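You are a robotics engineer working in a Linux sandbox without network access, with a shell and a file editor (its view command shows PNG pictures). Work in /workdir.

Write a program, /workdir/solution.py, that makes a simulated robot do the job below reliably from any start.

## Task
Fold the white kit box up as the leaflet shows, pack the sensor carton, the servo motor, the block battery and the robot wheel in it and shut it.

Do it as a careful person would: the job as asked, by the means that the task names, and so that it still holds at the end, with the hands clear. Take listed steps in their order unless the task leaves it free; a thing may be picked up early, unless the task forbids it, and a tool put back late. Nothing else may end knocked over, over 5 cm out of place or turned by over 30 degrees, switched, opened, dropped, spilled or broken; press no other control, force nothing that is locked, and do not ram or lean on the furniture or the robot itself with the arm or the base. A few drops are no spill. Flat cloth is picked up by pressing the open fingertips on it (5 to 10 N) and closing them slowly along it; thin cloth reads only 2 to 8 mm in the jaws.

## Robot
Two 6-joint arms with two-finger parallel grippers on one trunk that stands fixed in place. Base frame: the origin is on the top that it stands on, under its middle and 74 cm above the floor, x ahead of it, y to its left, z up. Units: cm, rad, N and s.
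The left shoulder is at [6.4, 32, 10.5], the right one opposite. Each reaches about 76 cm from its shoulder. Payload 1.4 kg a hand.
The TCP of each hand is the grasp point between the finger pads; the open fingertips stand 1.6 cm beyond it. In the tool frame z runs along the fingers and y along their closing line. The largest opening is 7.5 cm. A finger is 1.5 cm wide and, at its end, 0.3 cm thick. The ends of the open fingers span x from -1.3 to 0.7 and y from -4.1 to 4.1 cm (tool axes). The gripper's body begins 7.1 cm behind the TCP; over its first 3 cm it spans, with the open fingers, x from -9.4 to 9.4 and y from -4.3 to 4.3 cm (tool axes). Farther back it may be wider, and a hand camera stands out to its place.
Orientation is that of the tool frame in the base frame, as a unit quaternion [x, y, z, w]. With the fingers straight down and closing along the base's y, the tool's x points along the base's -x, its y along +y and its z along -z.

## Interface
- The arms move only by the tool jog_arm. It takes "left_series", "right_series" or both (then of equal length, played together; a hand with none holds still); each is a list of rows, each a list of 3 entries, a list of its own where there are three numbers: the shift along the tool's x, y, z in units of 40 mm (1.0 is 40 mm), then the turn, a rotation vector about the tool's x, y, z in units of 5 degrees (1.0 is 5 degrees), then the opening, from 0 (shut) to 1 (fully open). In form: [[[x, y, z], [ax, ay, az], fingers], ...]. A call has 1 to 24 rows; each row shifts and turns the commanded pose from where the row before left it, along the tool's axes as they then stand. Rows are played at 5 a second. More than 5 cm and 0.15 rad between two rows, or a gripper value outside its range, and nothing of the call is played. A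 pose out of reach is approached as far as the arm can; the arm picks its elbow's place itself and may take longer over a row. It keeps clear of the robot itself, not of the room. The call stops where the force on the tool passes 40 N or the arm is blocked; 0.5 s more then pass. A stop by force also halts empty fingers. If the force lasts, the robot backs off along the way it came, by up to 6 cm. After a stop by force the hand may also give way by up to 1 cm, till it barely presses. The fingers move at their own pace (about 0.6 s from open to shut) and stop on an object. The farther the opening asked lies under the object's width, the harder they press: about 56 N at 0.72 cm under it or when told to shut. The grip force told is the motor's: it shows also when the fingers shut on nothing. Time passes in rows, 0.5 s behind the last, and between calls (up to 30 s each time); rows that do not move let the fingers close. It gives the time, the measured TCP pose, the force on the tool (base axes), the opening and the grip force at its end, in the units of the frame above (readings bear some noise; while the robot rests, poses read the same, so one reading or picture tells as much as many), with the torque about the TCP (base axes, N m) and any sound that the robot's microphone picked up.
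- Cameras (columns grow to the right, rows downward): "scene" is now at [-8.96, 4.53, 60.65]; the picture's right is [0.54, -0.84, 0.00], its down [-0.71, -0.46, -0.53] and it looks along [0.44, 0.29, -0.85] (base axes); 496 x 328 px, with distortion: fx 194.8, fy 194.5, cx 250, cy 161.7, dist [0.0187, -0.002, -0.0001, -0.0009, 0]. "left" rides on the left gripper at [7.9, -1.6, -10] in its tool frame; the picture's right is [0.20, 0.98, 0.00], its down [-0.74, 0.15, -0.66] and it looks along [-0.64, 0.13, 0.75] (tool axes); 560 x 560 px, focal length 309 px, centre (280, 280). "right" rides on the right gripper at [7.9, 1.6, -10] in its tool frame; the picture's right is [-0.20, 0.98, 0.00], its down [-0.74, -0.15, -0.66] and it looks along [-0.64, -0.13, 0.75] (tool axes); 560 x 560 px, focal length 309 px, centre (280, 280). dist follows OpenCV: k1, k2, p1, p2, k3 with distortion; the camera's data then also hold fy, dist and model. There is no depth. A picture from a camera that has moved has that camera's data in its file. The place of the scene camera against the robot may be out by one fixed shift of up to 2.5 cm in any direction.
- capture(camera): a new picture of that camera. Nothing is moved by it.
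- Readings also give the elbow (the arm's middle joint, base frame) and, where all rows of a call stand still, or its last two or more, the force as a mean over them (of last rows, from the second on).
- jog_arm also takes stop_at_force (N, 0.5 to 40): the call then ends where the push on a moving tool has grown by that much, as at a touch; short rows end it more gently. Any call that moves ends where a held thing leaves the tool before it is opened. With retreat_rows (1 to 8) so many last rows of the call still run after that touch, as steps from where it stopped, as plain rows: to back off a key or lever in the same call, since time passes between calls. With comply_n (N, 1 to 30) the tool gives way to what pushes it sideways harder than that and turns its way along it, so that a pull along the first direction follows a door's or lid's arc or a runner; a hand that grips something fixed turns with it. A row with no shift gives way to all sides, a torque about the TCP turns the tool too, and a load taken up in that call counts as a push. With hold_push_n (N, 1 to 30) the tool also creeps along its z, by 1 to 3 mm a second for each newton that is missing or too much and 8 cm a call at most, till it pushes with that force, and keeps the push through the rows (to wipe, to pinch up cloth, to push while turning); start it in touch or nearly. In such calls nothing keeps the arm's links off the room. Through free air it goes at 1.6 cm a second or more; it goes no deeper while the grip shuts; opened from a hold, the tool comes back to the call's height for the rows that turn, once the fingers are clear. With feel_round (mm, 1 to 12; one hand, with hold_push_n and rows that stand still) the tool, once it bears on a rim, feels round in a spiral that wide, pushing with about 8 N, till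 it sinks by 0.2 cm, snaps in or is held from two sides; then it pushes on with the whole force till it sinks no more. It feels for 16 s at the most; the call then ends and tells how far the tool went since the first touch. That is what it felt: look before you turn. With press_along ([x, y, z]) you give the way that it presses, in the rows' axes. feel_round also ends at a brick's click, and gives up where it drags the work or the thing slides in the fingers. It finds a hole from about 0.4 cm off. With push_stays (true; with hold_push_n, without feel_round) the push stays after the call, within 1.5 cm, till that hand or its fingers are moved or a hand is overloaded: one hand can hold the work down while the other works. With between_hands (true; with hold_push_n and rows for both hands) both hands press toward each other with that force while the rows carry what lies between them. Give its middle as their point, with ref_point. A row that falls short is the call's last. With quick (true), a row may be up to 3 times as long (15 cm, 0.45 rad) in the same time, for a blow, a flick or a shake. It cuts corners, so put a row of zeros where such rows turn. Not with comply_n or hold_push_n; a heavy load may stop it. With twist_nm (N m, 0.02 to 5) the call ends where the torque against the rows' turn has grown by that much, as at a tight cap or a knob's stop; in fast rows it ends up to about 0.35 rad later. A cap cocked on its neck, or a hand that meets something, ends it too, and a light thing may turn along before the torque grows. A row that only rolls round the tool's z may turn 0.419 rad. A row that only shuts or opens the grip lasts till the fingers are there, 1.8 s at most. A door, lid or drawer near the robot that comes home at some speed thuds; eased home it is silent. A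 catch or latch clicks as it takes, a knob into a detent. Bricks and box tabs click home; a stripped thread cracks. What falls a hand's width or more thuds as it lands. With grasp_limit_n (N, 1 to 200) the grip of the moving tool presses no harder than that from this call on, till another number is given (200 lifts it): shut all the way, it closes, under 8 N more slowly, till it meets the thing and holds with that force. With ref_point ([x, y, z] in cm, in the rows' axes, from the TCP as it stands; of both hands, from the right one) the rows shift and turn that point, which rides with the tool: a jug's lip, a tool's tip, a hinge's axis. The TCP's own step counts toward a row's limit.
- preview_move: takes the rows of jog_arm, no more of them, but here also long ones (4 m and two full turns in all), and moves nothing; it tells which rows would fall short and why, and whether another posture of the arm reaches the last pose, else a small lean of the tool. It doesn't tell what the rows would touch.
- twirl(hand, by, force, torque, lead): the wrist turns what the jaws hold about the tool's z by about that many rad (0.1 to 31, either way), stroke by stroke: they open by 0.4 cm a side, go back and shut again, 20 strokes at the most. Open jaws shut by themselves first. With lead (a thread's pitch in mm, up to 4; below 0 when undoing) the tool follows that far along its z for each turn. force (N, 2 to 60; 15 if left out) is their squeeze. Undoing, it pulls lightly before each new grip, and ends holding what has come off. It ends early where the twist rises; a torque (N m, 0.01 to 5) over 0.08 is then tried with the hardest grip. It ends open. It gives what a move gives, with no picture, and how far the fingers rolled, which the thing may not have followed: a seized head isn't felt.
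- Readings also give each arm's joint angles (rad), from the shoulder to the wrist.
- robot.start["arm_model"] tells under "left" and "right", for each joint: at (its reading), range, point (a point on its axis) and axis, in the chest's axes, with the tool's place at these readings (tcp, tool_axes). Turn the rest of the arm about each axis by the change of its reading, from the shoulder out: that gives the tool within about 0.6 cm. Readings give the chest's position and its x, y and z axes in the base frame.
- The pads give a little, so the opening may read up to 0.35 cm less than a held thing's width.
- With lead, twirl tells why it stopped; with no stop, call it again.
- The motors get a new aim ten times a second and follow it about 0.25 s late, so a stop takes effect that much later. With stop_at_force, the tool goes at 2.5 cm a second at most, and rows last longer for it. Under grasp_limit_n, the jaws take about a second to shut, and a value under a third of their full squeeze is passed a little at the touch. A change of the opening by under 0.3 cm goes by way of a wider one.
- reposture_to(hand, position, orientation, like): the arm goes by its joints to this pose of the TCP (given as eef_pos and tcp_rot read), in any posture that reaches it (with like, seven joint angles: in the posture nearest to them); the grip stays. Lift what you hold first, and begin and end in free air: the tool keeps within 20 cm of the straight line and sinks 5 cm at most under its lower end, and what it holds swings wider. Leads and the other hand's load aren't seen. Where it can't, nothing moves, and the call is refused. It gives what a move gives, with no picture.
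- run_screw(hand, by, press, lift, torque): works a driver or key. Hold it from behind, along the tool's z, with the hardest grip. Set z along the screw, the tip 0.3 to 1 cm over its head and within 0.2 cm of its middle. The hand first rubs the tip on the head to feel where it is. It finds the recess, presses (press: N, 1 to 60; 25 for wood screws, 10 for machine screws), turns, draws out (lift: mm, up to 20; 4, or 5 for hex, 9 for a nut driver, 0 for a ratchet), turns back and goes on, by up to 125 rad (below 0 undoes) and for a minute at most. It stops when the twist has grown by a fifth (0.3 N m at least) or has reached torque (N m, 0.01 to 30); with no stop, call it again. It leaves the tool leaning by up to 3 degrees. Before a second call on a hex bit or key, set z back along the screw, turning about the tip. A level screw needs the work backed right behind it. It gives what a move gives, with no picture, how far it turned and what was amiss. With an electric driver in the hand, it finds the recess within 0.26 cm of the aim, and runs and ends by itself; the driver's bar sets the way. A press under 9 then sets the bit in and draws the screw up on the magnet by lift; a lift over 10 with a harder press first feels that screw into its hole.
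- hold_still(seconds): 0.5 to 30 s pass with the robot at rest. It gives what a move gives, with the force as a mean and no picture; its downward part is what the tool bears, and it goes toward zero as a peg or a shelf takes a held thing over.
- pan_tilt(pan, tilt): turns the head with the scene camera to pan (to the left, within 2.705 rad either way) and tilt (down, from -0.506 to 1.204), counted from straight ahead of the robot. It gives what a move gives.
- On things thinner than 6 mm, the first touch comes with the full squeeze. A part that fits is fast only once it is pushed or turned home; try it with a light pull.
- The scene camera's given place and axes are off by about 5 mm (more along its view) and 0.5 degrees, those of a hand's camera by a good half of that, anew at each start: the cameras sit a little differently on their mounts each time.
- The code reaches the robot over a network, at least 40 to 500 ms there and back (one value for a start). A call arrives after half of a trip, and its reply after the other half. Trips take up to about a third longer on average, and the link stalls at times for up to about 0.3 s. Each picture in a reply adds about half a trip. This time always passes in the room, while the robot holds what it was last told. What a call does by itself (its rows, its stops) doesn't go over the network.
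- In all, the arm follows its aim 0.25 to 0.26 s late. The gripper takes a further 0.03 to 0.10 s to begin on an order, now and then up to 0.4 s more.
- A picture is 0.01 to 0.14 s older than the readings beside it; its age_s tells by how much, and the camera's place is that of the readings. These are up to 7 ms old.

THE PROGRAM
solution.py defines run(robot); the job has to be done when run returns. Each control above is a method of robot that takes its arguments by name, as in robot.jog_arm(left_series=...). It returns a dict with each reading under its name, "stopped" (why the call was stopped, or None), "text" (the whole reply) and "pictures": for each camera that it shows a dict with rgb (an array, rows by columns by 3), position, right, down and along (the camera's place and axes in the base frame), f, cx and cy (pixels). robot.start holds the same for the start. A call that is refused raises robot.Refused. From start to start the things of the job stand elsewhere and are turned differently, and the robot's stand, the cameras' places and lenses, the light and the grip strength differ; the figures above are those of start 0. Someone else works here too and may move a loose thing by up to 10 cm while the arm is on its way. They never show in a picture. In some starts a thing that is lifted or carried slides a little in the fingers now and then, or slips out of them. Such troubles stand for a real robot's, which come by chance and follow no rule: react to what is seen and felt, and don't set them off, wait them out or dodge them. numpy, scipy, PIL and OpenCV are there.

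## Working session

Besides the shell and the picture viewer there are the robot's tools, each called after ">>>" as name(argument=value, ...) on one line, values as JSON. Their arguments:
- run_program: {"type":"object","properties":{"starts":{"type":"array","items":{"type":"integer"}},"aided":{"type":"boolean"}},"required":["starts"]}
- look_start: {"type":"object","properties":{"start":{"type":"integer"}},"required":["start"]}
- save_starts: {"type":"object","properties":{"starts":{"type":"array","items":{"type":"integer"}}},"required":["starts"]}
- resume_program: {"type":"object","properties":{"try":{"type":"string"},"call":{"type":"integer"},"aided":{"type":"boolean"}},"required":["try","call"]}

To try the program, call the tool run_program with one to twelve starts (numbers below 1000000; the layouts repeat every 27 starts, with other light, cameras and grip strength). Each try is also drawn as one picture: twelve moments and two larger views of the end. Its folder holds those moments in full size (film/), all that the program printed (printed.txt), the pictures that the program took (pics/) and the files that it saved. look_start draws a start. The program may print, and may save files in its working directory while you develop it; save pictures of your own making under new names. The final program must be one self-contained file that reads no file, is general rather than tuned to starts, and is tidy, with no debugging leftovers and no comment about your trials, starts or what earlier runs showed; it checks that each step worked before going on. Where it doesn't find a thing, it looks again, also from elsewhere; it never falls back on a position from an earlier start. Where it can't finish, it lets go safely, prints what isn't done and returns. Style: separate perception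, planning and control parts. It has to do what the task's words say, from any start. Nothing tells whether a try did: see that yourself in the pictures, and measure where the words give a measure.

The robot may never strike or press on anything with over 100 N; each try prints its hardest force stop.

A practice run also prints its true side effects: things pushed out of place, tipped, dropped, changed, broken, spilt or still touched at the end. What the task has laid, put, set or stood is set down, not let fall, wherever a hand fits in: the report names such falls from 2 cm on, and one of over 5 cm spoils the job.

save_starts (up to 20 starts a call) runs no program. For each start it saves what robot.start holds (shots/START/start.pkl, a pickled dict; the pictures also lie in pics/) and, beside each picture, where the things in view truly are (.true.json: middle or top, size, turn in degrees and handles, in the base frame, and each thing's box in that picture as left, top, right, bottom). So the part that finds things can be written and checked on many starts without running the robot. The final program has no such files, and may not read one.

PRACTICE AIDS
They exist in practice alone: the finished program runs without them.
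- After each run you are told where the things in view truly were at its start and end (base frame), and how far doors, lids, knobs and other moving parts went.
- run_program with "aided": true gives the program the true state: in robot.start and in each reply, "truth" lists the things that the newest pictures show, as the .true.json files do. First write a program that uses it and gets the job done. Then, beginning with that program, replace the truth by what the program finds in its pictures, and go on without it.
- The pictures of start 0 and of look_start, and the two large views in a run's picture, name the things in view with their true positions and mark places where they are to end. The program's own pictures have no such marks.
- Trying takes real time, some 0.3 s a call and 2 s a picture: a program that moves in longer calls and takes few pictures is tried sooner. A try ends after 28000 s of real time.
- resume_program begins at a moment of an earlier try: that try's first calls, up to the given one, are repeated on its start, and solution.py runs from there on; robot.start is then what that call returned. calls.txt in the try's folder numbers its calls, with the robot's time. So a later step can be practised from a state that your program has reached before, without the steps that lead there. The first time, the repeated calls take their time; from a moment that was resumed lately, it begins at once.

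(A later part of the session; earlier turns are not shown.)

```bash
cd /workdir && cat src/e_job.py
```

```text
# ======================================================================================================
# The job
# ======================================================================================================

class Failed(Exception):
    pass


class Changed(Exception):
    """A look has shown that things are not as a plan took them to be."""


class Job:
    MOST_TIME = 4000

    def __init__(self, robot):
        self.robot, self.estimate = robot, Estimate()
        self.arms, self.room = Arms(robot, self.estimate), Room(self.estimate)
        self.planner = Planner(self.estimate, self.room)
        self.holding, self.parts, self.packed, self.tray = {}, {}, set(), None
        self.lifts, self.tries = collections.Counter(), collections.Counter()
        self.task, self.choice, self.undone = None, None, {}

    @property
    def angles(self):
        return self.estimate.angles

    def note(self, tag, hand=None):
        pass

    # --- looking with the head ---

    def head_views(self, pans, tilt=1.0):
        views = []
        for pan in np.clip(pans, -2.7, 2.7):
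            self.robot.pan_tilt(pan=float(pan), tilt=tilt)
            views.append(View(self.robot.capture(camera='scene')['pictures']['scene']))
            hide_robot(views[-1], [self.balls(hand) for hand in HANDS])
        return views

    def views_of(self, place, offsets=(-0.5, 0.5)):
        return self.head_views(np.arctan2(place[1], place[0] + 16) + np.array(offsets))

    def scan_room(self):
        """Finds the table, the walls, the blank, the leaflet and the tray; where one does not show, again with the arms drawn in."""
        views = self.head_views(np.linspace(2.4, -2.4, 7))
        edges = table_edges(views)
        self.room.furnish(edges, [beyond(edge, edges, views) for edge in edges])
        leaflet_showed = 0.3
        for tilt in (1.1, 0.9, None):
            (box, box_shows), (tray, tray_shows) = find_box(views, self.angles, edges), find_tray(views, edges)
            self.estimate.place_box(box, 1.0, 0.03)
            self.place_tray(tray)
            for view in views:
                view.hide(set_at(np.vstack([panel.outline for panel in PANELS.values()]) @ np.eye(2, 3), box))
            leaflet, leaflet_shows = find_leaflet(views, edges, np.array([0 * X, *map(shoulder, HANDS), self.estimate.origin, tray * [1, 1, 0]]))
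            if leaflet_shows > leaflet_showed:
                self.room.solids['leaflet'], leaflet_showed = Solid(leaflet + unit(leaflet - leaflet.mean(0))), leaflet_shows
            self.note('room %s box %s %.2f tray %s %.2f leaflet %s %.2f' % (edges[:, 2].round(), box * [1, 1, 57.3], box_shows, tray[:2], tray_shows, leaflet.mean(0)[:2], leaflet_shows))
            if box_shows > 0.5 and tray_shows > 0.4 and (leaflet_shows > 0.4 or tilt != 1.1):
                return
            if tilt:
                self.park_both()
                views = self.head_views(np.linspace(-2, 2, 6), tilt)
        raise Failed('the flat box or the tray is nowhere to be seen')

    def place_tray(self, pose):
        self.tray, self.room.solids['tray'] = pose, Solid(set_at(block(TRAY_SIZE + [1, 1, 1.2]), pose))

    def check_tray(self, views):
        pose, shows = find_tray(views, self.room.table_edges, self.tray)
        if shows > 0.5:
            self.place_tray(pose)

    def refind_box(self):
        """Seeks the box with the head camera; where it does not show clearly, again with the arms drawn in."""
        for least in (0.6, 0.3):
            pose, shows = find_box(self.views_of(self.estimate.origin), self.angles, self.room.table_edges, self.estimate.x[36:])
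            self.note('refind %s %.2f' % (pose * [1, 1, 57.3], shows))
            if shows > least:
                self.planner.forgive()
                return self.estimate.place_box(pose, 1.0, 0.05)
            self.park_both()

    # --- looking with the hands ---

    def balls(self, hand):
        return arm_balls(hand, self.arms.joints(hand), self.arms.width(hand))

    def hand_view(self, hand):
        view, (p, R) = View(self.robot.capture(camera=hand)['pictures'][hand]), self.arms.pose(hand)
        view.stated = copy.copy(view)
        self.estimate.correct(view, hand, self.arms.joints(hand))
        hide_own_hand(view, p, R, self.arms.width(hand))
        hide_robot(view, [self.balls(OTHER[hand])])
        if hand in self.arms.carrying:
            view.hide(p + block((5.5, self.arms.width(hand), 2.4)) @ R.T)
        return view

    def look(self, hand):
        """Fits the box in a new picture: True if it matches, False if not, None if too little of it is in view."""
        self.view, q = self.hand_view(hand), self.arms.joints(hand)
        seen = self.estimate.fit_box(self.view, hand, q, 0.63)
        if seen is False:
            self.estimate.doubt_everything()
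            seen = self.estimate.fit_box(self.view, hand, q, 0.52)
        return seen

    def confirm(self, hand, hinges=()):
        """Makes sure, just before a hand goes to the card, that the box and these hinges are as planned."""
        pose, angle = self.estimate.x[36:].copy(), sum(self.angles[name] for name in hinges)
        if self.look(hand) is False:
            raise Changed('the box is not where it was')
        if Moves.apart(pose, self.estimate.x[36:]) > 2.5 or abs(sum(self.angles[name] for name in hinges) - angle) > 9:
            raise Changed('the box has moved')

    def survey(self, hand, hinges=()):
        """Looks at the box from where its place and these hinges show best, and from elsewhere till they are sure."""
        sure = {name: 7.5 if name == 'inner wall' else 4 for name in hinges if name != 'wall top'}
        matches, believed = 0, self.estimate.x[36:].copy()
        for tried in range(7):
            if tried == 3 and OTHER[hand] not in self.arms.carrying:
                self.park_both()
                hand = OTHER[hand]
            q = self.planner.viewpoint(hand, hinges, self.arms.goal[hand], self.balls(OTHER[hand]), tried > 0)
            if q is not None:
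                with contextlib.suppress(Blocked):
                    self.go_to(hand, q, 0.0)
            seen = self.look(hand)
            matches += bool(seen)
            if matches > 1 or matches and (tried > 3 or all(self.estimate.angle_spread[name] < limit for name, limit in sure.items())):
                return
            if not matches and tried % 2:
                self.refind_box()
            elif not matches and tried:
                self.estimate.place_box(believed, 1.5, 0.08)
        raise Failed('the box does not show as it should')

    def calibrate(self, hand):
        """Learns an arm's errors from views of the flat box, and its camera's seat from where the open fingers show."""
        greys = []
        for q in self.planner.calibration_postures(hand, self.balls(OTHER[hand])):
            with contextlib.suppress(Blocked):
                self.go_to(hand, q, FULL_OPENING)
                if self.look(hand) is False:
                    self.refind_box()
                    self.go_to(hand, q, FULL_OPENING)
                    self.look(hand)
                greys.append(self.view.rgb.mean(2))
                stated = self.view.stated, *self.arms.read_pose(hand)
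        error = camera_seat_error(np.percentile(greys, 70, axis=0).astype(np.float32), *stated) if greys else None
        if error is not None:
            self.estimate.camera_seat[hand] = error
        self.park(hand)

    def overlook(self, place, elsewhere=False):
        """A view from above of this place with the nearer hand's camera, or with the other's; None if neither gets there."""
        for hand in sorted(HANDS, key=lambda hand: -SIDE[hand] * place[1]):
            self.park(OTHER[hand])
            q = self.planner.overlook(hand, place * [1, 1, 0], self.arms.goal[hand], self.balls(OTHER[hand]), elsewhere)
            if q is not None:
                with contextlib.suppress(Blocked):
                    self.go_to(hand, q, 0.0)
                    if np.linalg.norm((place - self.estimate.origin)[:2]) < 10:
                        self.look(hand)
                    return self.hand_view(hand)
        return None

    def see_part(self, view, name):
        """The place and the yaw of a part in a hand's view, or None."""
        near = spot_part([view], name, self.room.table_edges)
        if near is not None:
            place, yaw, overlap = fit_part(view, name, near)
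            self.note('see %s %s %.0f %.2f' % (name, place[:2], np.degrees(yaw), overlap))
            if overlap > 0.5 and (abs(view.project(place + block((5, 5, 2))) / view.size - 0.5) < 0.5).all():
                return place, yaw
        return None

    def find_parts(self, names, places):
        """Looks for these parts at these places, then all over the table, and then at these places from elsewhere."""
        def look_at(place, elsewhere=False):
            view = self.overlook(place, elsewhere) if place is not None and missing else None
            for name in list(missing) if view else ():
                if found := self.see_part(view, name):
                    self.parts[name] = Part(name, *found)
                    missing.remove(name)

        missing = list(names)
        for place in places:
            look_at(place)
        if missing:
            self.park_both()
            views = self.head_views((-1.6, -0.8, 0, 0.8, 1.6))
            self.check_tray(views)
            for name in list(missing):
                look_at(spot_part(views, name, self.room.table_edges))
        for place in places * 2:
            look_at(place, True)
        return missing

    # --- moving ---

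    def on_box(self, stops):
        return [stop.seen_from(self.estimate.origin, self.estimate.heading) for stop in stops]

    def here(self, hand):
        p, R = self.estimate.true_pose(hand, self.arms.goal[hand])
        heading = self.estimate.heading
        return Stop((p - self.estimate.origin) @ heading, heading.T @ R, self.arms.opening[hand], np.zeros(3))

    def follow(self, hand, stops, grip_limit=None):
        self.arms.follow({hand: self.on_box(stops)}, grip_limit)

    def glide(self, hand, stops, step=1.5):
        self.follow(hand, through([self.here(hand)] + stops, step))

    def steer(self, hand, stops):
        """Pushes card along an arc of stops. The aim stays just ahead of the hand, and the force grows till the card gives."""
        places, offset, share, at = np.array([stop.place for stop in stops]), np.zeros(3), 1.0, 0
        ahead = unit(np.gradient(places, axis=0))
        for _ in stops:
            part = stops[at + 1:at + 3]
            self.follow(hand, [stop.but(place=stop.place + offset, force=share * stop.force) for stop in part])
            lag, give = (vector @ self.estimate.heading for vector in self.arms.lag_and_give(hand, *self.on_box(part[-1:])))
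            errors = places - (part[-1].place - lag)
            at = np.linalg.norm(errors[max(at - 2, 0):at + 6], axis=1).argmin() + max(at - 2, 0)
            self.note('steer %d/%d %.1f %s' % (at, len(stops), share, offset.round(1)), hand)
            if at > len(stops) - 3:
                break
            share = np.clip(share + lag @ ahead[at] / (abs(give @ ahead[at]) + 1), 0.4, 2.2)
            offset = np.clip(0.9 * offset + 0.7 * (errors[at] - ahead[at] * (errors[at] @ ahead[at])), -1.5, 1.5)
        way = unit(stops[-1].force)
        return stops[-1].shifted(offset - way * (offset @ way))

    def missing_force(self, hand, stop):
        """How much harder a hand has to push to get to this stop."""
        way = unit(stop.force)
        lag, give = (vector @ self.estimate.heading @ way for vector in self.arms.lag_and_give(hand, *self.on_box([stop.but(force=way)])))
        return (abs(lag) > 0.08) * lag / (give + 0.05)

    def lean_on(self, hand, stop, seconds):
        """Brings a hand to a stop against the spring of the card and keeps it there, with whatever force that takes."""
        way, force, until = unit(stop.force), 0.8 * np.linalg.norm(stop.force), self.arms.reading['time'] + seconds + 2
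        while (left := until - self.arms.reading['time']) > 0.5:
            self.follow(hand, [stop.but(force=force * way)])
            before, force = force, np.clip(force + self.missing_force(hand, stop), 0, 13)
            if force == before:
                self.arms.wait(np.clip(left - 1, 0.5, 5))

    def go_to(self, hand, q, opening):
        self.let_go(hand)
        width, margin = max(opening, self.arms.width(hand)), 2
        if hand in self.arms.carrying:
            width, margin, opening = FULL_OPENING, 2.6, self.arms.opening[hand]
        for _ in range(2):
            way = self.room.route(hand, self.arms.goal[hand], q, width, self.balls(OTHER[hand]), margin)
            if way is not None:
                return self.arms.travel(hand, way, opening)
            if OTHER[hand] in self.holding or q is PARKED:
                break
            self.park(OTHER[hand])
        raise Blocked(f'no free way for the {hand} arm')

    def fly(self, hand, stop):
        stop, = self.on_box([stop])
        self.go_to(hand, within_limits(hand, self.estimate.joints_for(hand, stop.tcp, stop.axes)), stop.opening)

    def park(self, hand):
        if np.abs(PARKED - self.arms.goal[hand]).max() > 0.01:
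            self.go_to(hand, PARKED, self.arms.opening[hand])

    def park_both(self):
        for hand in sorted(HANDS, key=lambda hand: hand in self.holding):
            with contextlib.suppress(Blocked):
                self.park(hand)
        for hand in HANDS:
            self.park(hand)

    def hold(self, hand, stop):
        now = self.holding.get(hand)
        if now is None or not np.allclose(now.tcp, stop.tcp) or not np.allclose(now.axes, stop.axes):
            self.let_go(OTHER[hand])
            self.park(OTHER[hand])
            self.planner.bad_holds.append((hand, stop.place))
            self.fly(hand, way_into(stop)[0])
            self.planner.bad_holds.pop()
            self.confirm(hand)
            self.planner.bad_holds.append((hand, stop.place))
            self.glide(hand, way_into(stop)[1:-2])
            if stop.place[2] > 1:
                self.arms.settle(hand)
            self.glide(hand, way_into(stop)[-2:])
            self.note('holds', hand)
            self.check_hold(hand, stop)
            self.planner.bad_holds.pop()
        elif not np.allclose(now.force, stop.force):
            self.follow(hand, between(now, stop))
        self.holding[hand] = stop

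    def check_hold(self, hand, stop):
        if self.arms.lag_and_give(hand, *self.on_box([stop]))[0][2] > 1.5:
            raise Blocked(f'the {hand} hand has slipped off')

    def let_go(self, hand):
        stop = self.holding.pop(hand, None)
        if stop is not None:
            self.follow(hand, through(way_into(stop)[::-1], 2))

    def withdraw(self):
        """Gets both hands off the card after a move has gone wrong."""
< truncated lines 313-427 >
...e, task.outcome)

    def overbend(self, task):
        hand, (closer, arc, leave) = self.begin(task)
        self.follow(hand, closer)
        self.lean_on(hand, self.steer(hand, arc), task.dwell)
        self.note('held', hand)
        self.end(hand, leave, task.outcome)

    def square(self, task):
        hand, (grip, _, leave) = self.begin(task)
        self.follow(hand, grip * 3, 40)
        self.arms.wait(4)
        self.note('gripped', hand)
        self.end(hand, leave, task.outcome)

    def roll_over(self, hand, task, closer, up, across, down):
        self.follow(hand, closer)
        if task.limp:
            self.steer(hand, up)
        self.follow(hand, (up[-1:] if task.limp else up) + across)
        self.steer(hand, down)
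        self.follow(hand, down[-1:])

    def roll_front(self, task):
        hand, (*legs, shut) = self.begin(task)
        option, clicks = self.choice[2], self.arms.clicks
        self.roll_over(hand, task, *legs)
        self.note('bent', hand)
        self.follow(hand, shut * 2, 200)
        self.note('shut', hand)
        pinch = shut[0]
        for _ in range(3):
            if self.arms.clicks > clicks or not 0.6 < self.arms.width(hand) < 2:
                break
            pinch = self.latch_front(hand, pinch, FrontLatch(task.angles, hand, *option[:2], option[3]))
        latched = self.arms.clicks > clicks
        free = pinch.but(opening=3.0 if latched else FULL_OPENING)
        self.end(hand, [free] * 3 + between(free, from_above(free, 8), 2), task.outcome if latched else task.undone)
        if latched and not task.due(self.angles, task.name, 0):
            self.expect({name: (task.outcome[name][0], 0) for name in FRONT_PARTS + FRONT_EARS})

    def latch_front(self, hand, pinch, task):
        """Presses the wall top down with the other hand; the pinch is eased meanwhile, so that the inner wall can sink."""
        other, clicks = OTHER[hand], self.arms.clicks
        self.let_go(other)
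        self.park(other)
        choice = self.planner.choose(task)[1]
        if choice is None:
            return pinch
        better, (hover, over, above, last, press) = task.pinch(*choice[1]), way_into(choice[2])
        if not np.allclose(better.axes, pinch.axes):
            self.follow(hand, [pinch.but(opening=2.0)] * 2 + between(pinch.but(opening=2.0), better.but(opening=2.0), 0.7))
            self.follow(hand, [better] * 3)
        self.holding[hand], eased = better, better.but(opening=self.arms.width(hand) + 0.4)
        self.fly(other, hover)
        self.glide(other, [over, above])
        self.arms.settle(other)
        self.follow(other, [last])
        self.note('top', other)
        for force in (12, 22, 28):
            press = press.but(force=-force * (Z + 0.2 * X))
            with contextlib.suppress(OutOfReach):
                self.follow(other, between(last, press))
            last = press
            if force > 20:
                rocked = better.but(axes=turn(Y, -0.2) @ better.axes)
                self.follow(hand, [eased] * 3 + [better] * 3)
                self.note('eased', hand)
                if force > 25 and self.arms.clicks < clicks + 2:
                    self.follow(hand, between(better, rocked, 1, 0.04) + [rocked.but(opening=eased.opening)] * 2 + [eased] * 2 + [better] * 3)
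                    self.note('rocked', hand)
        self.holding = {other: press}
        self.park(other)
        return better

    def lift_lid(self, task):
        hand, (grip, lift, leave) = self.begin(task)
        self.follow(hand, grip, 15)
        self.follow(hand, lift)
        self.note('bent', hand)
        self.end(hand, leave, task.outcome)

    def option_for(self, task):
        choice = self.planner.choose(task)[1]
        if choice is None:
            raise Changed('the hands do not reach it')
        return choice[1]

    def shut_lid(self, task):
        """One hand swings the lid down and backs it, the other tucks the flap in; then the first presses the lid home."""
        hand, (arc,) = self.begin(task)
        other, press = OTHER[hand], task.sequel(hand, self.choice[2])
        tuck, (backing, lower, *keeping, home, leave) = press.sequel(hand, ()), press.legs()
        tucking = tuck.legs(*self.option_for(tuck))
        self.follow(hand, arc)
        self.note('bent', hand)
        self.follow(hand, between(arc[-1], backing[0]) + backing)
        self.arms.wait(task.dwell)
        self.note('backing', hand)
        self.expect({name: (press.still[name], 5) for name in task.hinges})
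        before = self.arms.lag_and_give(hand, *self.on_box(backing[-1:]))[0]
        self.let_go(other)
        self.holding[hand] = backing[-1]
        self.estimate.x[36:38] += (before - self.arms.lag_and_give(hand, *self.on_box(backing[-1:]))[0])[:2]
        self.follow(hand, lower)
        self.note('free', hand)
        self.tuck_flap(other, tucking, keeping)
        self.follow(hand, home)
        self.note('home', hand)
        self.lean_on(hand, home[-1], 15)
        self.note('pressed', hand)
        del self.holding[hand]
        self.end(hand, leave, task.outcome)

    def tuck_flap(self, hand, legs, backing):
        """Folds the flap in against the other hand, and takes it down."""
        approach, *legs = legs
        self.fly(hand, approach[0])
        self.glide(hand, approach)
        self.arms.settle(hand)
        self.note('at flap', hand)
        self.follow(hand, between(approach[-1], legs[0][0], 0.7))
        for own, others in zip(legs, backing):
            self.arms.follow({hand: self.on_box(own), OTHER[hand]: self.on_box(others)})
            self.note('tuck', OTHER[hand])
            self.note('tuck', hand)

    def perform(self, task):
        actions = {EdgeLift: self.lift_edge, Overbend: self.overbend, EarFold: self.bend, Square: self.square,
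                   FrontRoll: self.roll_front, LidLift: self.lift_lid, LidSwing: self.bend, LidShut: self.shut_lid}
        actions[type(task)](task)

    def attempt(self, action, *arguments):
        """Does an action; where an arm is stopped on the way or things have changed, it frees the hands and looks at the box anew."""
        if self.arms.reading['time'] > self.MOST_TIME:
            raise Failed('it takes too long')
        self.task, self.choice, self.undone = None, (0, 'left', None), {}
        try:
            action(*arguments)
        except (Blocked, Changed) as trouble:
            self.note('BLOCKED ' + str(trouble)[:80])
            doubtful = self.task.outcome if self.task else {}
            if isinstance(trouble, Blocked):
                if self.task:
                    self.planner.distrust(self.task, *self.choice[1:], 0.8)
                self.expect({**{name: (self.angles[name], 12) for name in doubtful}, **self.undone})
                self.withdraw()
            with contextlib.suppress(Blocked):
                self.put_back()
                self.survey(self.choice[1], doubtful)

    def fold_up(self, stages):
        """Does what is left of these stages, always the earliest first, moving the box where the hands do not reach."""
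        moves, last = 0, None
        while due := [(i, name) for i, (names, kinds) in enumerate(stages) for name in names
                      if any(kind.due(self.angles, name, self.tries[kinds, name]) for kind in kinds)]:
            stage, name = due[0]
            plans = [list(itertools.islice(agenda(self.angles, stages[stage:], name, self.tries), 4)) for i, name in due if i == stage]
            tasks = next((plan for plan in plans if self.planner.worth_at(plan[:1])), None)
            name, kinds = (tasks or plans[0])[0].name, stages[stage][1]
            self.tries[kinds, name] += bool(tasks)
            moves = 0 if tasks else moves + 1
            if self.tries[kinds, name] > 5 * len(kinds) + 2 or moves > 6:
                raise Failed(f'the {name if isinstance(name, str) else name[0]} ' + ('does not stay folded' if tasks else 'is out of reach'))
            self.note(f'== {type(tasks[0]).__name__ if tasks else "move"} {name}')
            if tasks:
                self.attempt(self.perform, tasks[0])
                if (kinds, name) != last:
                    self.planner.lenience, last = 0.0, (kinds, name)
            else:
                self.attempt(self.make_room, plans[0])

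    # --- packing ---

    def pack_all(self):
        """Packs the parts in their order, and looks into the box at the end to see that all lie right."""
        last_seen = dict.fromkeys(PARTS, self.tray)
        for _ in range(20):
            name = next((name for name in PARTS if name not in self.packed), None)
            if name is None and self.check_packed():
                return
            if name is not None:
                if name not in self.parts:
                    unknown = [other for other in PARTS if other not in self.parts and other not in self.packed]
                    self.attempt(self.find_parts, unknown, [last_seen[name]] + [self.estimate.origin] * (last_seen[name] is not self.tray))
                if name in self.parts:
                    last_seen[name] = self.parts[name].place
                    self.note('== pack ' + name)
                    self.attempt(self.pack, name)
        raise Failed('not all parts lie in the box')

    def check_packed(self):
        """Looks for all parts; those that show elsewhere than well inside the box have to be packed anew."""
        self.parts = {}
        self.attempt(self.find_parts, PARTS, [self.estimate.origin])
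        self.parts = {name: part for name, part in self.parts.items() if not part.packed(self.estimate.origin, self.estimate.heading)}
        self.packed = set(PARTS) - set(self.parts)
        return not self.parts

    def pack(self, name):
        """Takes a part up and sets it down in the box, or first moves the box to where that can be done."""
        part = self.parts[name]
        if part.packed(self.estimate.origin, self.estimate.heading) and np.linalg.norm(self.on_table(part.slot) - part.place) < 1.2:
            return self.packed.add(self.parts.pop(name).name)
        others = [other for other in self.parts.values() if other is not part]
        tasks = [Pack(self.angles, part, hand, self.planner.grips(hand, part, others)) for hand in HANDS]
        (worth, choice), task = max(((self.planner.choose(task), task) for task in tasks), key=lambda pair: (pair[0][0], len(pair[1].options)))
        if not task.options:
            raise Failed(f'the {name} is out of reach')
        if choice is None:
            return self.make_room([task])
        hand, option = choice[:2]
        self.choice, self.task = (worth, hand, option), task
        self.planner.distrust(task, hand, option, 0.3)
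        self.let_go(hand)
        self.park(OTHER[hand])
        if self.take(hand, part, option):
            self.set_down(hand, task, option)
            self.packed.add(name)

    def on_table(self, spot):
        return self.estimate.origin + self.estimate.heading @ [*spot, CARD]

    def take(self, hand, part, option):
        """Takes a part up, unless a last look shows that it lies otherwise than planned."""
        self.fly(hand, from_above(self.at_part(part, option), 9))
        view = self.hand_view(hand)
        del self.parts[part.name]
        if found := self.see_part(view, part.name):
            moved, (part, turned) = np.linalg.norm(found[0] - part.place), part.seen_at(*found)
            if moved > 2.5 or turned > 0.25:
                self.parts[part.name] = part
                return False
        else:
            near = spot_part([view], part.name, self.room.table_edges)
            self.tries[part.name] += 1
            if self.tries[part.name] < 2 or near is None or np.linalg.norm(near - part.place) > 2:
                return False
        grip = self.at_part(part, option)
        self.glide(hand, [from_above(grip, 5), grip.shifted(2.2 * Z)])
        self.arms.settle(hand)
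        self.glide(hand, [grip], 0.7)
        self.note('ready', hand)
        shut = grip.but(opening=part.narrowest(option[0]) - 1.4)
        self.follow(hand, [shut] * 3, 25)
        self.note('taken', hand)
        if not part.narrowest(option[0]) - 0.85 < self.arms.width(hand) < part.across(option[0]) + 0.45:
            raise Blocked(f'the {part.name} is not between the fingers')
        self.arms.carrying[hand] = part, option
        self.glide(hand, [from_above(shut, Pack.HEIGHT)])
        return True

    def set_down(self, hand, task, option):
        (approach, down, leave), width = task.legs(*option), self.arms.width(hand)
        self.fly(hand, approach[0])
        self.confirm(hand)
        self.glide(hand, approach)
        self.arms.settle(hand)
        if self.arms.width(hand) < width - 0.7:
            self.arms.carrying.clear()
            raise Blocked(f'the {task.name} has slipped out')
        self.follow(hand, down)
        self.note('down', hand)
        self.arms.carrying.clear()
        self.follow(hand, leave[:-1] + between(*leave[-2:], 1.5), 200)

    def put_back(self):
        """Sets what a hand still carries down where it was taken."""
        for hand, (part, option) in list(self.arms.carrying.items()):
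            free = self.at_part(part, option)
            shut = free.but(opening=self.arms.opening[hand])
            self.fly(hand, from_above(shut, Pack.HEIGHT))
            self.glide(hand, [shut.shifted(Z), shut], 1)
            self.arms.carrying.clear()
            self.follow(hand, [free] * 3 + between(free, from_above(free, 9), 1.5), 200)

    def at_part(self, part, option):
        heading = self.estimate.heading
        return part.grip(*option[:2]).seen_from((part.place - self.estimate.origin) @ heading, heading.T @ part.axes)

    # --- the whole job ---

    def shut(self):
        """Shuts the lid, and sees that it stays shut with the hands clear."""
        while True:
            self.fold_up([LAST_STAGE])
            self.park_both()
            self.arms.wait(10)
            self.estimate.expect('lid', self.angles['lid'], 6)
            self.survey(self.choice[1], ['lid'])
            if not LidShut.due(self.angles, 'lid', 0):
                return

    def prepare(self):
        self.scan_room()
        self.park_both()
        for hand in sorted(HANDS, key=lambda hand: -SIDE[hand] * self.estimate.origin[1]):
            self.calibrate(hand)

    def carry_out(self):
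        steps = [('find the things', self.prepare), ('fold the box up', lambda: self.fold_up(STAGES)),
                 ('pack the parts', self.pack_all), ('shut the lid', self.shut)]
        try:
            while steps:
                steps[0][1]()
                del steps[0]
        except (Failed, Blocked) as trouble:
            print(f'Not done: {", ".join(name for name, _ in steps)} ({trouble}).')
            self.withdraw()
        for clear in (self.put_back, self.park_both):
            with contextlib.suppress(Blocked):
                clear()
```

```bash
cd /workdir && sed -n 312,430p src/e_job.py
```

```text
        """Gets both hands off the card after a move has gone wrong."""
        for hand in sorted(HANDS, key=lambda hand: hand in self.holding):
            self.holding.pop(hand, None)
            for _ in range(3):
                now, width = self.here(hand), self.arms.width(hand)
                wider = FULL_OPENING if self.undone else min(width + 2.5, FULL_OPENING)
                free = now.but(opening=wider if width > 0.15 and hand not in self.arms.carrying else now.opening)
                try:
                    if now.place[2] < 9:
                        self.follow(hand, [now.but(opening=free.opening)] * 3 + between(free, from_above(free, 9)), 200)
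                    break
                except Blocked:
                    with contextlib.suppress(Blocked):
                        self.arms.retrace(hand)
        self.estimate.box_may_have_moved(0.6, 0.04)

    def begin(self, task):
        """Picks a hand and an option for a task, sets the other hand, and brings the first one to the card."""
        worth, choice = self.planner.choose(task)
        if choice is None:
            raise Changed('the hands do not reach it')
        hand, option, hold = choice
        self.choice, self.task = (worth, hand, option), task
        self.planner.distrust(task, hand, option, task.retry_cost)
        if hold is None:
            self.let_go(hand)
            self.park(OTHER[hand])
        else:
            self.hold(OTHER[hand], hold)
        approach, *legs = task.legs(*option)
        self.fly(hand, approach[0])
        self.confirm(hand, task.hinges)
        self.glide(hand, approach)
        self.arms.settle(hand)
        self.note('ready', hand)
        self.undone = task.undone
        return hand, legs

    def expect(self, expected):
        for name, (angle, spread) in expected.items():
            self.estimate.expect(name, angle, spread)

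    def end(self, hand, leave, expected):
        self.follow(hand, leave, 200)
        self.undone = {}
        self.estimate.box_may_have_moved(0.3, 0.01)
        self.expect(expected)
        self.survey(hand, expected)
        self.note('left', hand)

    def slide(self, way):
        """Slides the box along a way, or along as much of it as one grip allows."""
        for count in np.unique(np.linspace(len(way), 1, 7).astype(int))[::-1]:
            task = Slide(self.angles, way[:count])
            if self.planner.choose(task)[0] > -0.3:
                break
        else:
            self.planner.lenience += 0.35
        hand, (grip, carry, leave) = self.begin(task)
        self.follow(hand, grip, 40)
        self.note('gripped', hand)
        self.follow(hand, carry)
        self.follow(hand, leave, 200)
        self.estimate.x[36:] += self.estimate.heading @ task.poses[-1]
        self.planner.forgive()
        self.estimate.box_may_have_moved(0.6, 0.04)
        self.estimate.expect(self.choice[2][0], 88, 4)
        self.survey(hand)
        self.note('slid', hand)

    def make_room(self, tasks):
        """Slides the box to where the first of these tasks, and as many as can be of the next ones, can be done."""
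        if self.planner.worth_at(tasks[:1]):
            return
        self.check_tray(self.views_of(self.tray, (0,)))
        moves, best, tried = Moves(self.estimate, self.room), (0, None), 0
        for tried, node in enumerate(itertools.islice(moves.promising(tasks), 60)):
            worths = self.planner.worth_at(tasks, moves.poses[node])
            merit = len(worths) + max(min(worths, default=0), -1.5) / 2
            best = max(best, (merit, node), key=lambda pair: pair[0])
            if best[0] > len(tasks) + 0.25 - tried / 15 and best[1] is not None:
                break
        goal = best[1]
        self.note('goal %s %.1f %d' % (goal and moves.poses[goal] * [1, 1, 57.3], best[0], tried))
        if goal is None:
            self.planner.lenience += 0.7
            return
        for slides in range(6):
            self.slide(moves.way_to(goal))
            moves = Moves(self.estimate, self.room)
            if moves.apart(moves.now, moves.poses[goal]) < 1.5 + slides:
                return

    # --- folding ---

    def lift_edge(self, task):
        task.press, task.squeeze, task.dip = task.EFFORTS[self.lifts[task.name] % len(task.EFFORTS)]
        self.lifts[task.name] += 1
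        hand, (down, touch, firm, lift, leave) = self.begin(task)
        self.follow(hand, down)
        self.follow(hand, touch, 10)
        self.follow(hand, firm)
        self.follow(hand, firm[-1:], task.squeeze)
        self.note('touch', hand)
        self.follow(hand, lift)
        self.note('lifted', hand)
        self.end(hand, leave, task.outcome)

    def bend(self, task):
        """Follows a task's arc, and keeps the card bent for a while so that it springs back less."""
        hand, (arc, leave) = self.begin(task)
        self.follow(hand, arc)
        self.note('bent', hand)
        if task.dwell:
            self.arms.wait(task.dwell)
        self.end(hand, leave, task.outcome)

    def overbend(self, task):
        hand, (closer, arc, leave) = self.begin(task)
```

```bash
cd /workdir && sed -n 380,560p src/c_shapes.py
```

```text
    def due(angles, name, tries):
        return angles['back wall'] < 11

    def __init__(self, angles, name):
        super().__init__(angles, name)
        self.near, self.outcome = np.array([-3, 0, 0]), {'back wall': (20, 8), 'lid': (1, 5)}
        self.states = [{**angles, 'back wall': wall, 'lid': lid} for wall, lid in np.linspace((angles['back wall'], angles['lid']), (48, 7), 11)]

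    def legs(self, s, first, last):
        stops, bend = [], {('wing', s): np.clip(self.angles['wing', s], 90, 105)}
        for angles, lean in zip(self.states, np.radians(np.linspace(first, last, len(self.states)))):
            wing = placement(('wing', s), {**angles, **bend})[0]
            axes = frame(wing @ [-np.sin(lean), -s * np.cos(lean), 0], -s * wing[:, 2])
            lift = placement('lid', angles)[0][:, 2] * min(len(stops), 2.5)
            stops.append(pinch_on(('wing', s), {**angles, **bend}, (-18.5, 9.2 * s), axes).but(force=lift))
        ready, rest = stops[0].but(opening=3.0), stops[4].but(force=np.zeros(3))
        free = rest.but(opening=3.0)
        return [[from_above(ready, 7), ready], stops[:1] * 2, stops, stops[-2:4:-1] + [rest, free, free, free.backed(5)]]


class LidSwing(Task):
    """A finger behind the lid brings the back wall upright and swings the lid on, till both have turned by `end`.

    It pushes upward as much as it can: a level push would bend the lid's crease before that of the back wall.
    """

    hold_on, dwell, crosswise = ('bottom',), 6, True
    options = [(abs(v) / 10 + abs(across) / 60 + abs(out - 42) / 50 + (blades % 180 > 0) / 5, (blades, v, out, across))
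               for blades in range(0, 181, 45) for v in (-4, 0, 4) for out in (30, 42) for across in (-35, -18, 0, 18, 35)]

    @staticmethod
    def due(angles, name, tries):
        return angles['back wall'] < 33 and angles['lid'] < 25

    def __init__(self, angles, name, end=106):
        super().__init__(angles, name)
        self.outcome = {'back wall': (45, 10), 'lid': (3, 8)}
        self.start, self.end, self.near = angles['back wall'] + angles['lid'], end, np.array([-2, 0, 0])
        self.states = [self.swung(total) for total in np.linspace(self.start, end, 16)]
        self.still = {**angles, 'flap': 100} if self.start < 60 else {**angles, 'back wall': 0, 'lid': 0}

    def swung(self, total):
        wall = min(total - self.angles['lid'] - min((total - self.start) / 2, 8), 90)
        return {**self.angles, 'back wall': wall, 'lid': total - wall}

    def at(self, total, option, **how):
        blades, v, out, across = option
        axes = hanging(turn(Z, np.radians(blades)) @ Y, -np.interp(total, (70, 110), (out, 30)) * X + across * Y)
        stop = push_on('lid', self.swung(total), (-23.63, v), X, np.interp(total, (20, 85), (2.2, 5)), axes, **how)
        return stop.shifted((v - stop.place[1]) * Y)

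    def arc(self, start, end, option, **how):
        return [self.at(total, option, **how) for total in np.linspace(start, end, int(abs(end - start) / 4) + 2)]

    def approach(self, option):
        ready = self.at(self.start, option, gap=1.3)
        clear = ready.backed(np.interp(self.start, (50, 90), (4, 1)))
        return [from_above(clear, 7), clear, ready]

    def legs(self, *option):
        clear = self.at(45, option, gap=1.5)
        return [self.approach(option), self.arc(self.start, self.end, option, force=2),
                self.arc(self.end, 45, option)[1::2] + [clear, clear.backed(5)]]


def over_lid(blades, across, back):
    """Tool axes with the blades along the lid's hinge, and the wrist leaning along it and backward by so many degrees."""
    return turn(Y, -np.radians(back)) @ hanging(blades * Y, -across * blades * Y)


class LidShut(LidSwing):
    """The leading finger of the open hand swings the lid on, till the hand that holds a corner down has to make way.

    A lid that has been shut before is pushed next to its hinge till the back wall stands, or its wings would land on the ears.
    """

    hold_on, hold_force, hold_clears, dwell = CORNERS, -22 * Z - 4 * X, LID_PARTS, 4
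    undone, holder_moves = {name: (angle, 12) for name, angle in SPRUNG_LID.items()}, True
    options = [(abs(v) / 8 + abs(across) / 60 + abs(out - 42) / 50, (blades, v, across, out))
               for blades in (1, -1) for v in (-3, 0, 3) for across in (-18, 0, 18, 33) for out in (30, 42)]

    @staticmethod
    def due(angles, name, tries):
        return angles['back wall'] + angles['lid'] < 171

    def __init__(self, angles, name):
        super().__init__(angles, name, max(angles['back wall'] + angles['lid'], 180 - Tucking.AJAR))
        self.outcome, self.sprung = {'back wall': (87, 3), 'lid': (92, 6), 'flap': (88, 4)}, angles['lid'] > 25
        self.states += [{**state, 'flap': 0} for state in self.states[8:]]
        self.still = {**angles, 'back wall': 0, 'lid': 0}

    def sequel(self, hand, option):
        return self.follow_up(LidPress, hand, *option[:3])

    def at(self, total, option, **how):
        blades, v, across, out = option
        axes = over_lid(blades, across, np.interp(total, (70, 110, 135, 154), (out, 30, 30, 38)))
        bite = np.interp(total, *(((144, 154), (11, 7.1)) if self.sprung else ((20, 85, 105, 150), (2.2, 5, 5, 7.1))))
        opening = np.interp(total, (110, 140), (4.5 if self.sprung else FULL_OPENING, FULL_OPENING))
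        stop = push_on('lid', self.swung(total), (-23.63, v), X, bite, axes, opening=opening, finger=int(np.sign(axes[0, 1])), **how)
        force = stop.force * np.interp(total, (90, 120, 154), (1, 1.5, 2)) + np.linalg.norm(stop.force) * (bite > 9) * X
        return stop.but(force=force).shifted((v - stop.place[1]) * Y)

    def legs(self, *option):
        arc = self.arc(self.start, self.end, option, force=2.2)
        return [self.approach(option), arc[:1] + through(arc, 1.2)]


class Tucking(Task):
    """What both hands go by while the flap is tucked in. The flap holds the lid shut by its spring, so it is bent no farther than it has to be."""

    AJAR, LOWERED, FOLDED, ENTERED = 26, 20, 24, 12  # the lid's tilt, step by step
    TUCKED, SQUEEZE, PUSH = 83, 9, 17  # the flap's slope as it enters, the force that takes it there, and that on the lid

    def __init__(self, angles, hand, v):
        super().__init__(angles, 'lid')
        self.hands, self.v, self.flap = (hand,), v, np.clip(angles['flap'], 35, 60)
        self.still = self.ajar(self.LOWERED, self.flap)

    def ajar(self, tilt, flap=90):
        return {**self.angles, 'back wall': 89, 'lid': 91 - tilt, 'flap': flap}

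    def course(self):
        """The states of the box, each with the squeeze between the hands and the push on the lid.

        First the flap is folded in, then it goes down, and then the squeeze ends.
        """
        folded = self.FOLDED, self.FOLDED + self.TUCKED, self.SQUEEZE, 7
        entered = self.ENTERED, self.ENTERED + self.TUCKED, self.SQUEEZE, self.PUSH
        legs = ([*np.linspace((self.LOWERED, self.flap, 0.5, 4), folded, 14), folded], np.linspace(folded, entered, 12),
                np.linspace(entered, (*entered[:2], 1, 12), 10))
        return [[(self.ajar(tilt, flap), *forces) for tilt, flap, *forces in leg] for leg in legs]


class LidPress(Tucking):
    """The hand straddles the lid's hinge: one finger keeps the lid down, the other keeps the back wall from springing back."""

    SPAN, BACKED_AT = 5.9, (-6.85, 3.5)
    options = [(0, ())]

    def __init__(self, angles, hand, blades, v, across):
        super().__init__(angles, hand, v)
        self.way = blades, across

    def sequel(self, hand, option):
        tuck = self.follow_up(FlapTuck, OTHER[hand], self.v)
        _, _, folding, entering, *_ = self.legs()
        tuck.partner = folding[::6] + entering[4::5]
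        return tuck

    def legs(self):
        def at(angles, squeeze=0.0, down=0.0, opening=self.SPAN):
            lean = 105 - angles['lid']
            axes, (along, up, _) = over_lid(*self.way, lean), self.SPAN * level(lean)
            return Stop((self.BACKED_AT[0] + along, self.v, self.BACKED_AT[1]), axes, opening,
                        fingertip(np.sign(axes[0, 1]), opening) - up * axes[2], squeeze * X - down * Z)

        ajar, entered, shut = self.ajar(self.AJAR), self.ajar(self.ENTERED), self.ajar(0)
        free = at(self.ajar(8), opening=FULL_OPENING).shifted(-0.4 * X)
        return [[at(ajar, 4, 3.5, opening) for opening in np.linspace(FULL_OPENING, self.SPAN, 4)] + [at(ajar, squeeze, 3.5) for squeeze in (4, 4, 0.5)],
                between(at(ajar, 0.5, 3.5), at(self.still, 0.5, 3.5), 1, 0.03), *([at(*step) for step in leg] for leg in self.course),
                between(at(entered, 2, 11), at(shut, 2, 7), 0.2, 0.03),
                between(at(shut, 2, 5), at(shut), 0.2) + [free, free, free.shifted(3 * Z - 9 * X)]]


class FlapTuck(Tucking):
    """The flat of the shut fingers folds the flap in by its edge, and guides it down behind the front wall."""

    LOWEST = 5.5
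    options = [(abs(across - 10) / 80, (blades, across)) for blades in (1, -1) for across in (-5, 5, 15, 30)]

    def legs(self, blades, across):
        def at(angles, squeeze=0.0, down=0.0):
            R, t = placement('flap', angles)
            u, _, z = R @ [-27.48, 0, 0] + t
            return Stop((u + 0.3, self.v, max(z - 1.1, self.LOWEST)), over_lid(blades, across, -2), 0.0, force=(-squeeze, 0, 0.2 * squeeze * (down > 9)))

        ready, (folding, entering, easing) = at(self.still).shifted(1.6 * X), ([at(*step) for step in leg] for leg in self.course)
        hover = from_above(ready.shifted(X), 9.5)
        return [[hover, ready], folding, entering, easing + [easing[-1].shifted(3 * X + Z), hover]]
```

```bash
cd /workdir && grep -E "^L[0-9]+/|Not done|FAIL|Failed|Trace" /tmp/dry.txt | cut -c1-60; for s in 137 148 152; do echo == $s; tools/lid.sh 054 $s 22; done
```

```text
L0/6 cpu 38 moves 6: EdgeL:si1[1.0] Overb:si1[1.9] EdgeL:si-
L1/6 cpu 35 moves 5: EdgeL:si-1[0.3] Overb:si-1[2.2] move:si
L2/6 cpu 42 moves 6: EdgeL:si-1[1.0] Overb:si-1[2.2] move:si
Not done: fold the box up, pack the parts, shut the lid (the
L3/6 cpu 7 moves 7: EdgeL:si1[0.5] move:si1 
L4/6 cpu 40 moves 7: EdgeL:si1[1.4] Overb:si1[2.6] EdgeL:si-
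L5/6 cpu 48 moves 8: EdgeL:si-1[1.4] Overb:si-1[2.5] move:si
L6/6 cpu 46 moves 8: EdgeL:si1[1.5] Overb:si1[2.6] EdgeL:si-
L7/6 cpu 36 moves 6: EdgeL:si1[1.4] Overb:si1[1.8] move:si-1
L8/6 cpu 34 moves 6: EdgeL:si-1[1.5] Overb:si-1[2.6] move:si
Not done: fold the box up, pack the parts, shut the lid (the
L9/6 cpu 14 moves 6: EdgeL:si1[0.3] Overb:si1[1.6] move:si-1
L10/6 cpu 55 moves 9: EdgeL:si1[1.5] Overb:si1[2.4] EdgeL:si
L11/6 cpu 36 moves 5: EdgeL:si1[1.5] Overb:si1[2.0] EdgeL:si
L12/6 cpu 43 moves 7: EdgeL:si1[1.1] Overb:si1[2.6] EdgeL:si
L13/6 cpu 35 moves 5: EdgeL:si1[1.5] Overb:si1[2.4] EdgeL:si
L15/6 cpu 44 moves 6: EdgeL:si1[1.4] Overb:si1[1.8] EdgeL:si
L19/6 cpu 45 moves 6: EdgeL:si1[0.9] Overb:si1[2.2] move:si-
L20/6 cpu 45 moves 6: EdgeL:si1[1.5] Overb:si1[2.3] EdgeL:si
L21/6 cpu 47 moves 7: EdgeL:si-1[0.5] Overb:si-1[1.3] move:s
L22/6 cpu 63 moves 12: EdgeL:si1[0.9] EdgeL:si-1[1.0] Overb:
L23/6 cpu 57 moves 9: EdgeL:si1[1.5] Overb:si1[2.6] EdgeL:si
L25/6 cpu 46 moves 6: EdgeL:si1[0.1] Overb:si1[1.7] move:si-
== 137
holds [6.4 6.8 4.5] F[-5 -0 -22.] | ready [1.6 l 1 0 0 42] hold [6.36 6.8 ] lean 35 | backing [-4.8 -0.2 5.2] F[-0 -0 -3.] LID=57 b[26.1, -1.1] 1.0 | at flap [10 -0 6.2] F[-0 0 -0.] | 
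tuck [-4.9 -0.2 5.3] F[10 0 -7.] BW=87 LID=60 FL=106 b[26.2, -1.3] 1.0 | tuck [5.5 0.1 5.8] F[-9 -0 -2.] | tuck [-4.6 -0.2 4.7] F[9 -0 -20.] BW=89 LID=71 FL=98 | tuck [6.3 0.1 5.5] F[-9 0 1.] | 
tuck [-5 -0.2 3.5] F[-1 -0 -9.] BW=87 LID=91 FL=89 b[26.2, -1.2] 1.0 | tuck [11.2 -0 9.2] F[0 -0 5.] | pressed [-4.4 -0.3 4 ] F[0 0 0.] BW=88 LID=96 FL=84 b[26.2, -1.3] 1.0 | left [-1.3 -1.9 20.3] F[1 1 0.] | 
end est [25.3 -1.3 269.6] | 
== 148
holds [6.5 7.3 4.3] F[-5 -2 -25.] | ready [1.5 r -1 0 0 30] hold [6.36 6.8 ] lean 35 | backing [-4.7 -0.1 5 ] F[-0 0 -3.] | at flap [10.1 0 6.3] F[-0 -1 -4.] | 
tuck [-4.8 0.1 4.3] F[4 -1 1.] BW=86 LID=85 FL=54 b[24.7, 0.7] 169.0 | tuck [5.2 -0.5 6.3] F[-9 -0 -4.] | tuck [-3.7 -0.4 4 ] F[4 -0 -13.] BW=91 FL=28 b[25.2, 1.7] 169.0 | tuck [1.2 -1.6 7.2] F[-0 0 1.] | 
tuck [-4 -0.5 3.9] F[-3 0 -8.] | tuck [11 0.3 9.6] F[0 0 2.] | pressed [-3.8 -0.4 4.5] F[3 1 -15.] LID=87 FL=20 b[25.2, 1.8] 169.0 |  look r None 7 0.07 | 
 look r None 10 0.80 | refind [27.94 15.17 77.51] 0.43 BW=51 LID=51 FL=36 b[25.2, 2.3] 169.0 | refind [27.57 15.18 80.96] 0.46 |  look r False 75 0.38 | 
 look l False 79 0.39 | refind [28.06 5.41 72.4 ] 0.36 BW=54 FL=48 b[19.8, 4.9] 162.0 | refind [25.92 16.11 69.37] 0.39 |  look l False 84 0.24 | 
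 look l None 19 0.15 | refind [7.74 -12.39 41.53] 0.36 BW=52 | 
== 152
holds [6.8 7 4.4] F[-5 -1 -23.] | ready [1.1 r -1 0 0 42] hold [6.36 6.8 ] lean 29 b[26.9, 3.1] -178.0 | backing [-4.6 0.1 4.8] F[-2 0 -1.] LID=67 | at flap [10.1 -0 6.4] F[-0 -0 -1.] | 
tuck [-5.1 0.1 4.1] F[6 0 -1.] BW=86 LID=85 FL=54 b[26.8, 2.4] -177.0 | tuck [4.9 -0.3 6.2] F[-9 -0 -4.] | tuck [-3.5 0.4 3.7] F[3 -0 -12.] BW=91 FL=31 b[26.6, 3.9] -176.0 | tuck [0.7 -1.3 7.4] F[-0 -0 1.] | 
tuck [-3.8 0.5 3.8] F[-3 -1 -8.] | tuck [11 0.3 9.5] F[1 0 4.] | pressed [-3.7 0.3 4.3] F[1 -0 -7.] | left [-2.2 5.3 18 ] F[-0 0 -0.] LID=51 FL=40 b[26.6, 4.3] -176.0 | 
holds [6.3 -6.9 4.8] F[-4 -0 -21.] BW=38 LID=40 b[26.7, 4.2] -175.0 |  look r None 8 0.47 | ready [1.2 r -1 0 0 42] hold [6.36 -6.8 ] lean 29 BW=48 LID=49 FL=42 b[26.7, 4.2] -176.0 | backing [-3.9 0.7 7.5] F[4 -2 -11.] BW=73 W+=120 b[25.7, 5.6] 174.0 | 
at flap [9.7 -0 5.6] F[-1 -1 -5.] FL=44 W+=134 b[25.8, 5.8] 175.0 | tuck [-3.7 -0.1 6.9] F[11 -1 -11.] WT=81 IW=98 BW=71 FL=113 W+=125 b[26.0, 6.1] -179.0 | tuck [5 0.2 5.8] F[-8 -1 -2.] | tuck [-3.3 0 6 ] F[9 -0 -24.] BW=69 LID=81 FL=104 W+=152 b[26.0, 6.1] -179.0 | 
tuck [5.6 0.2 5.7] F[-8 -1 1.] | tuck [-3.9 0.1 5.6] F[2 -0 -18.] BW=60 LID=93 FL=62 W+=163 b[26.0, 6.2] -179.0 | 
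```

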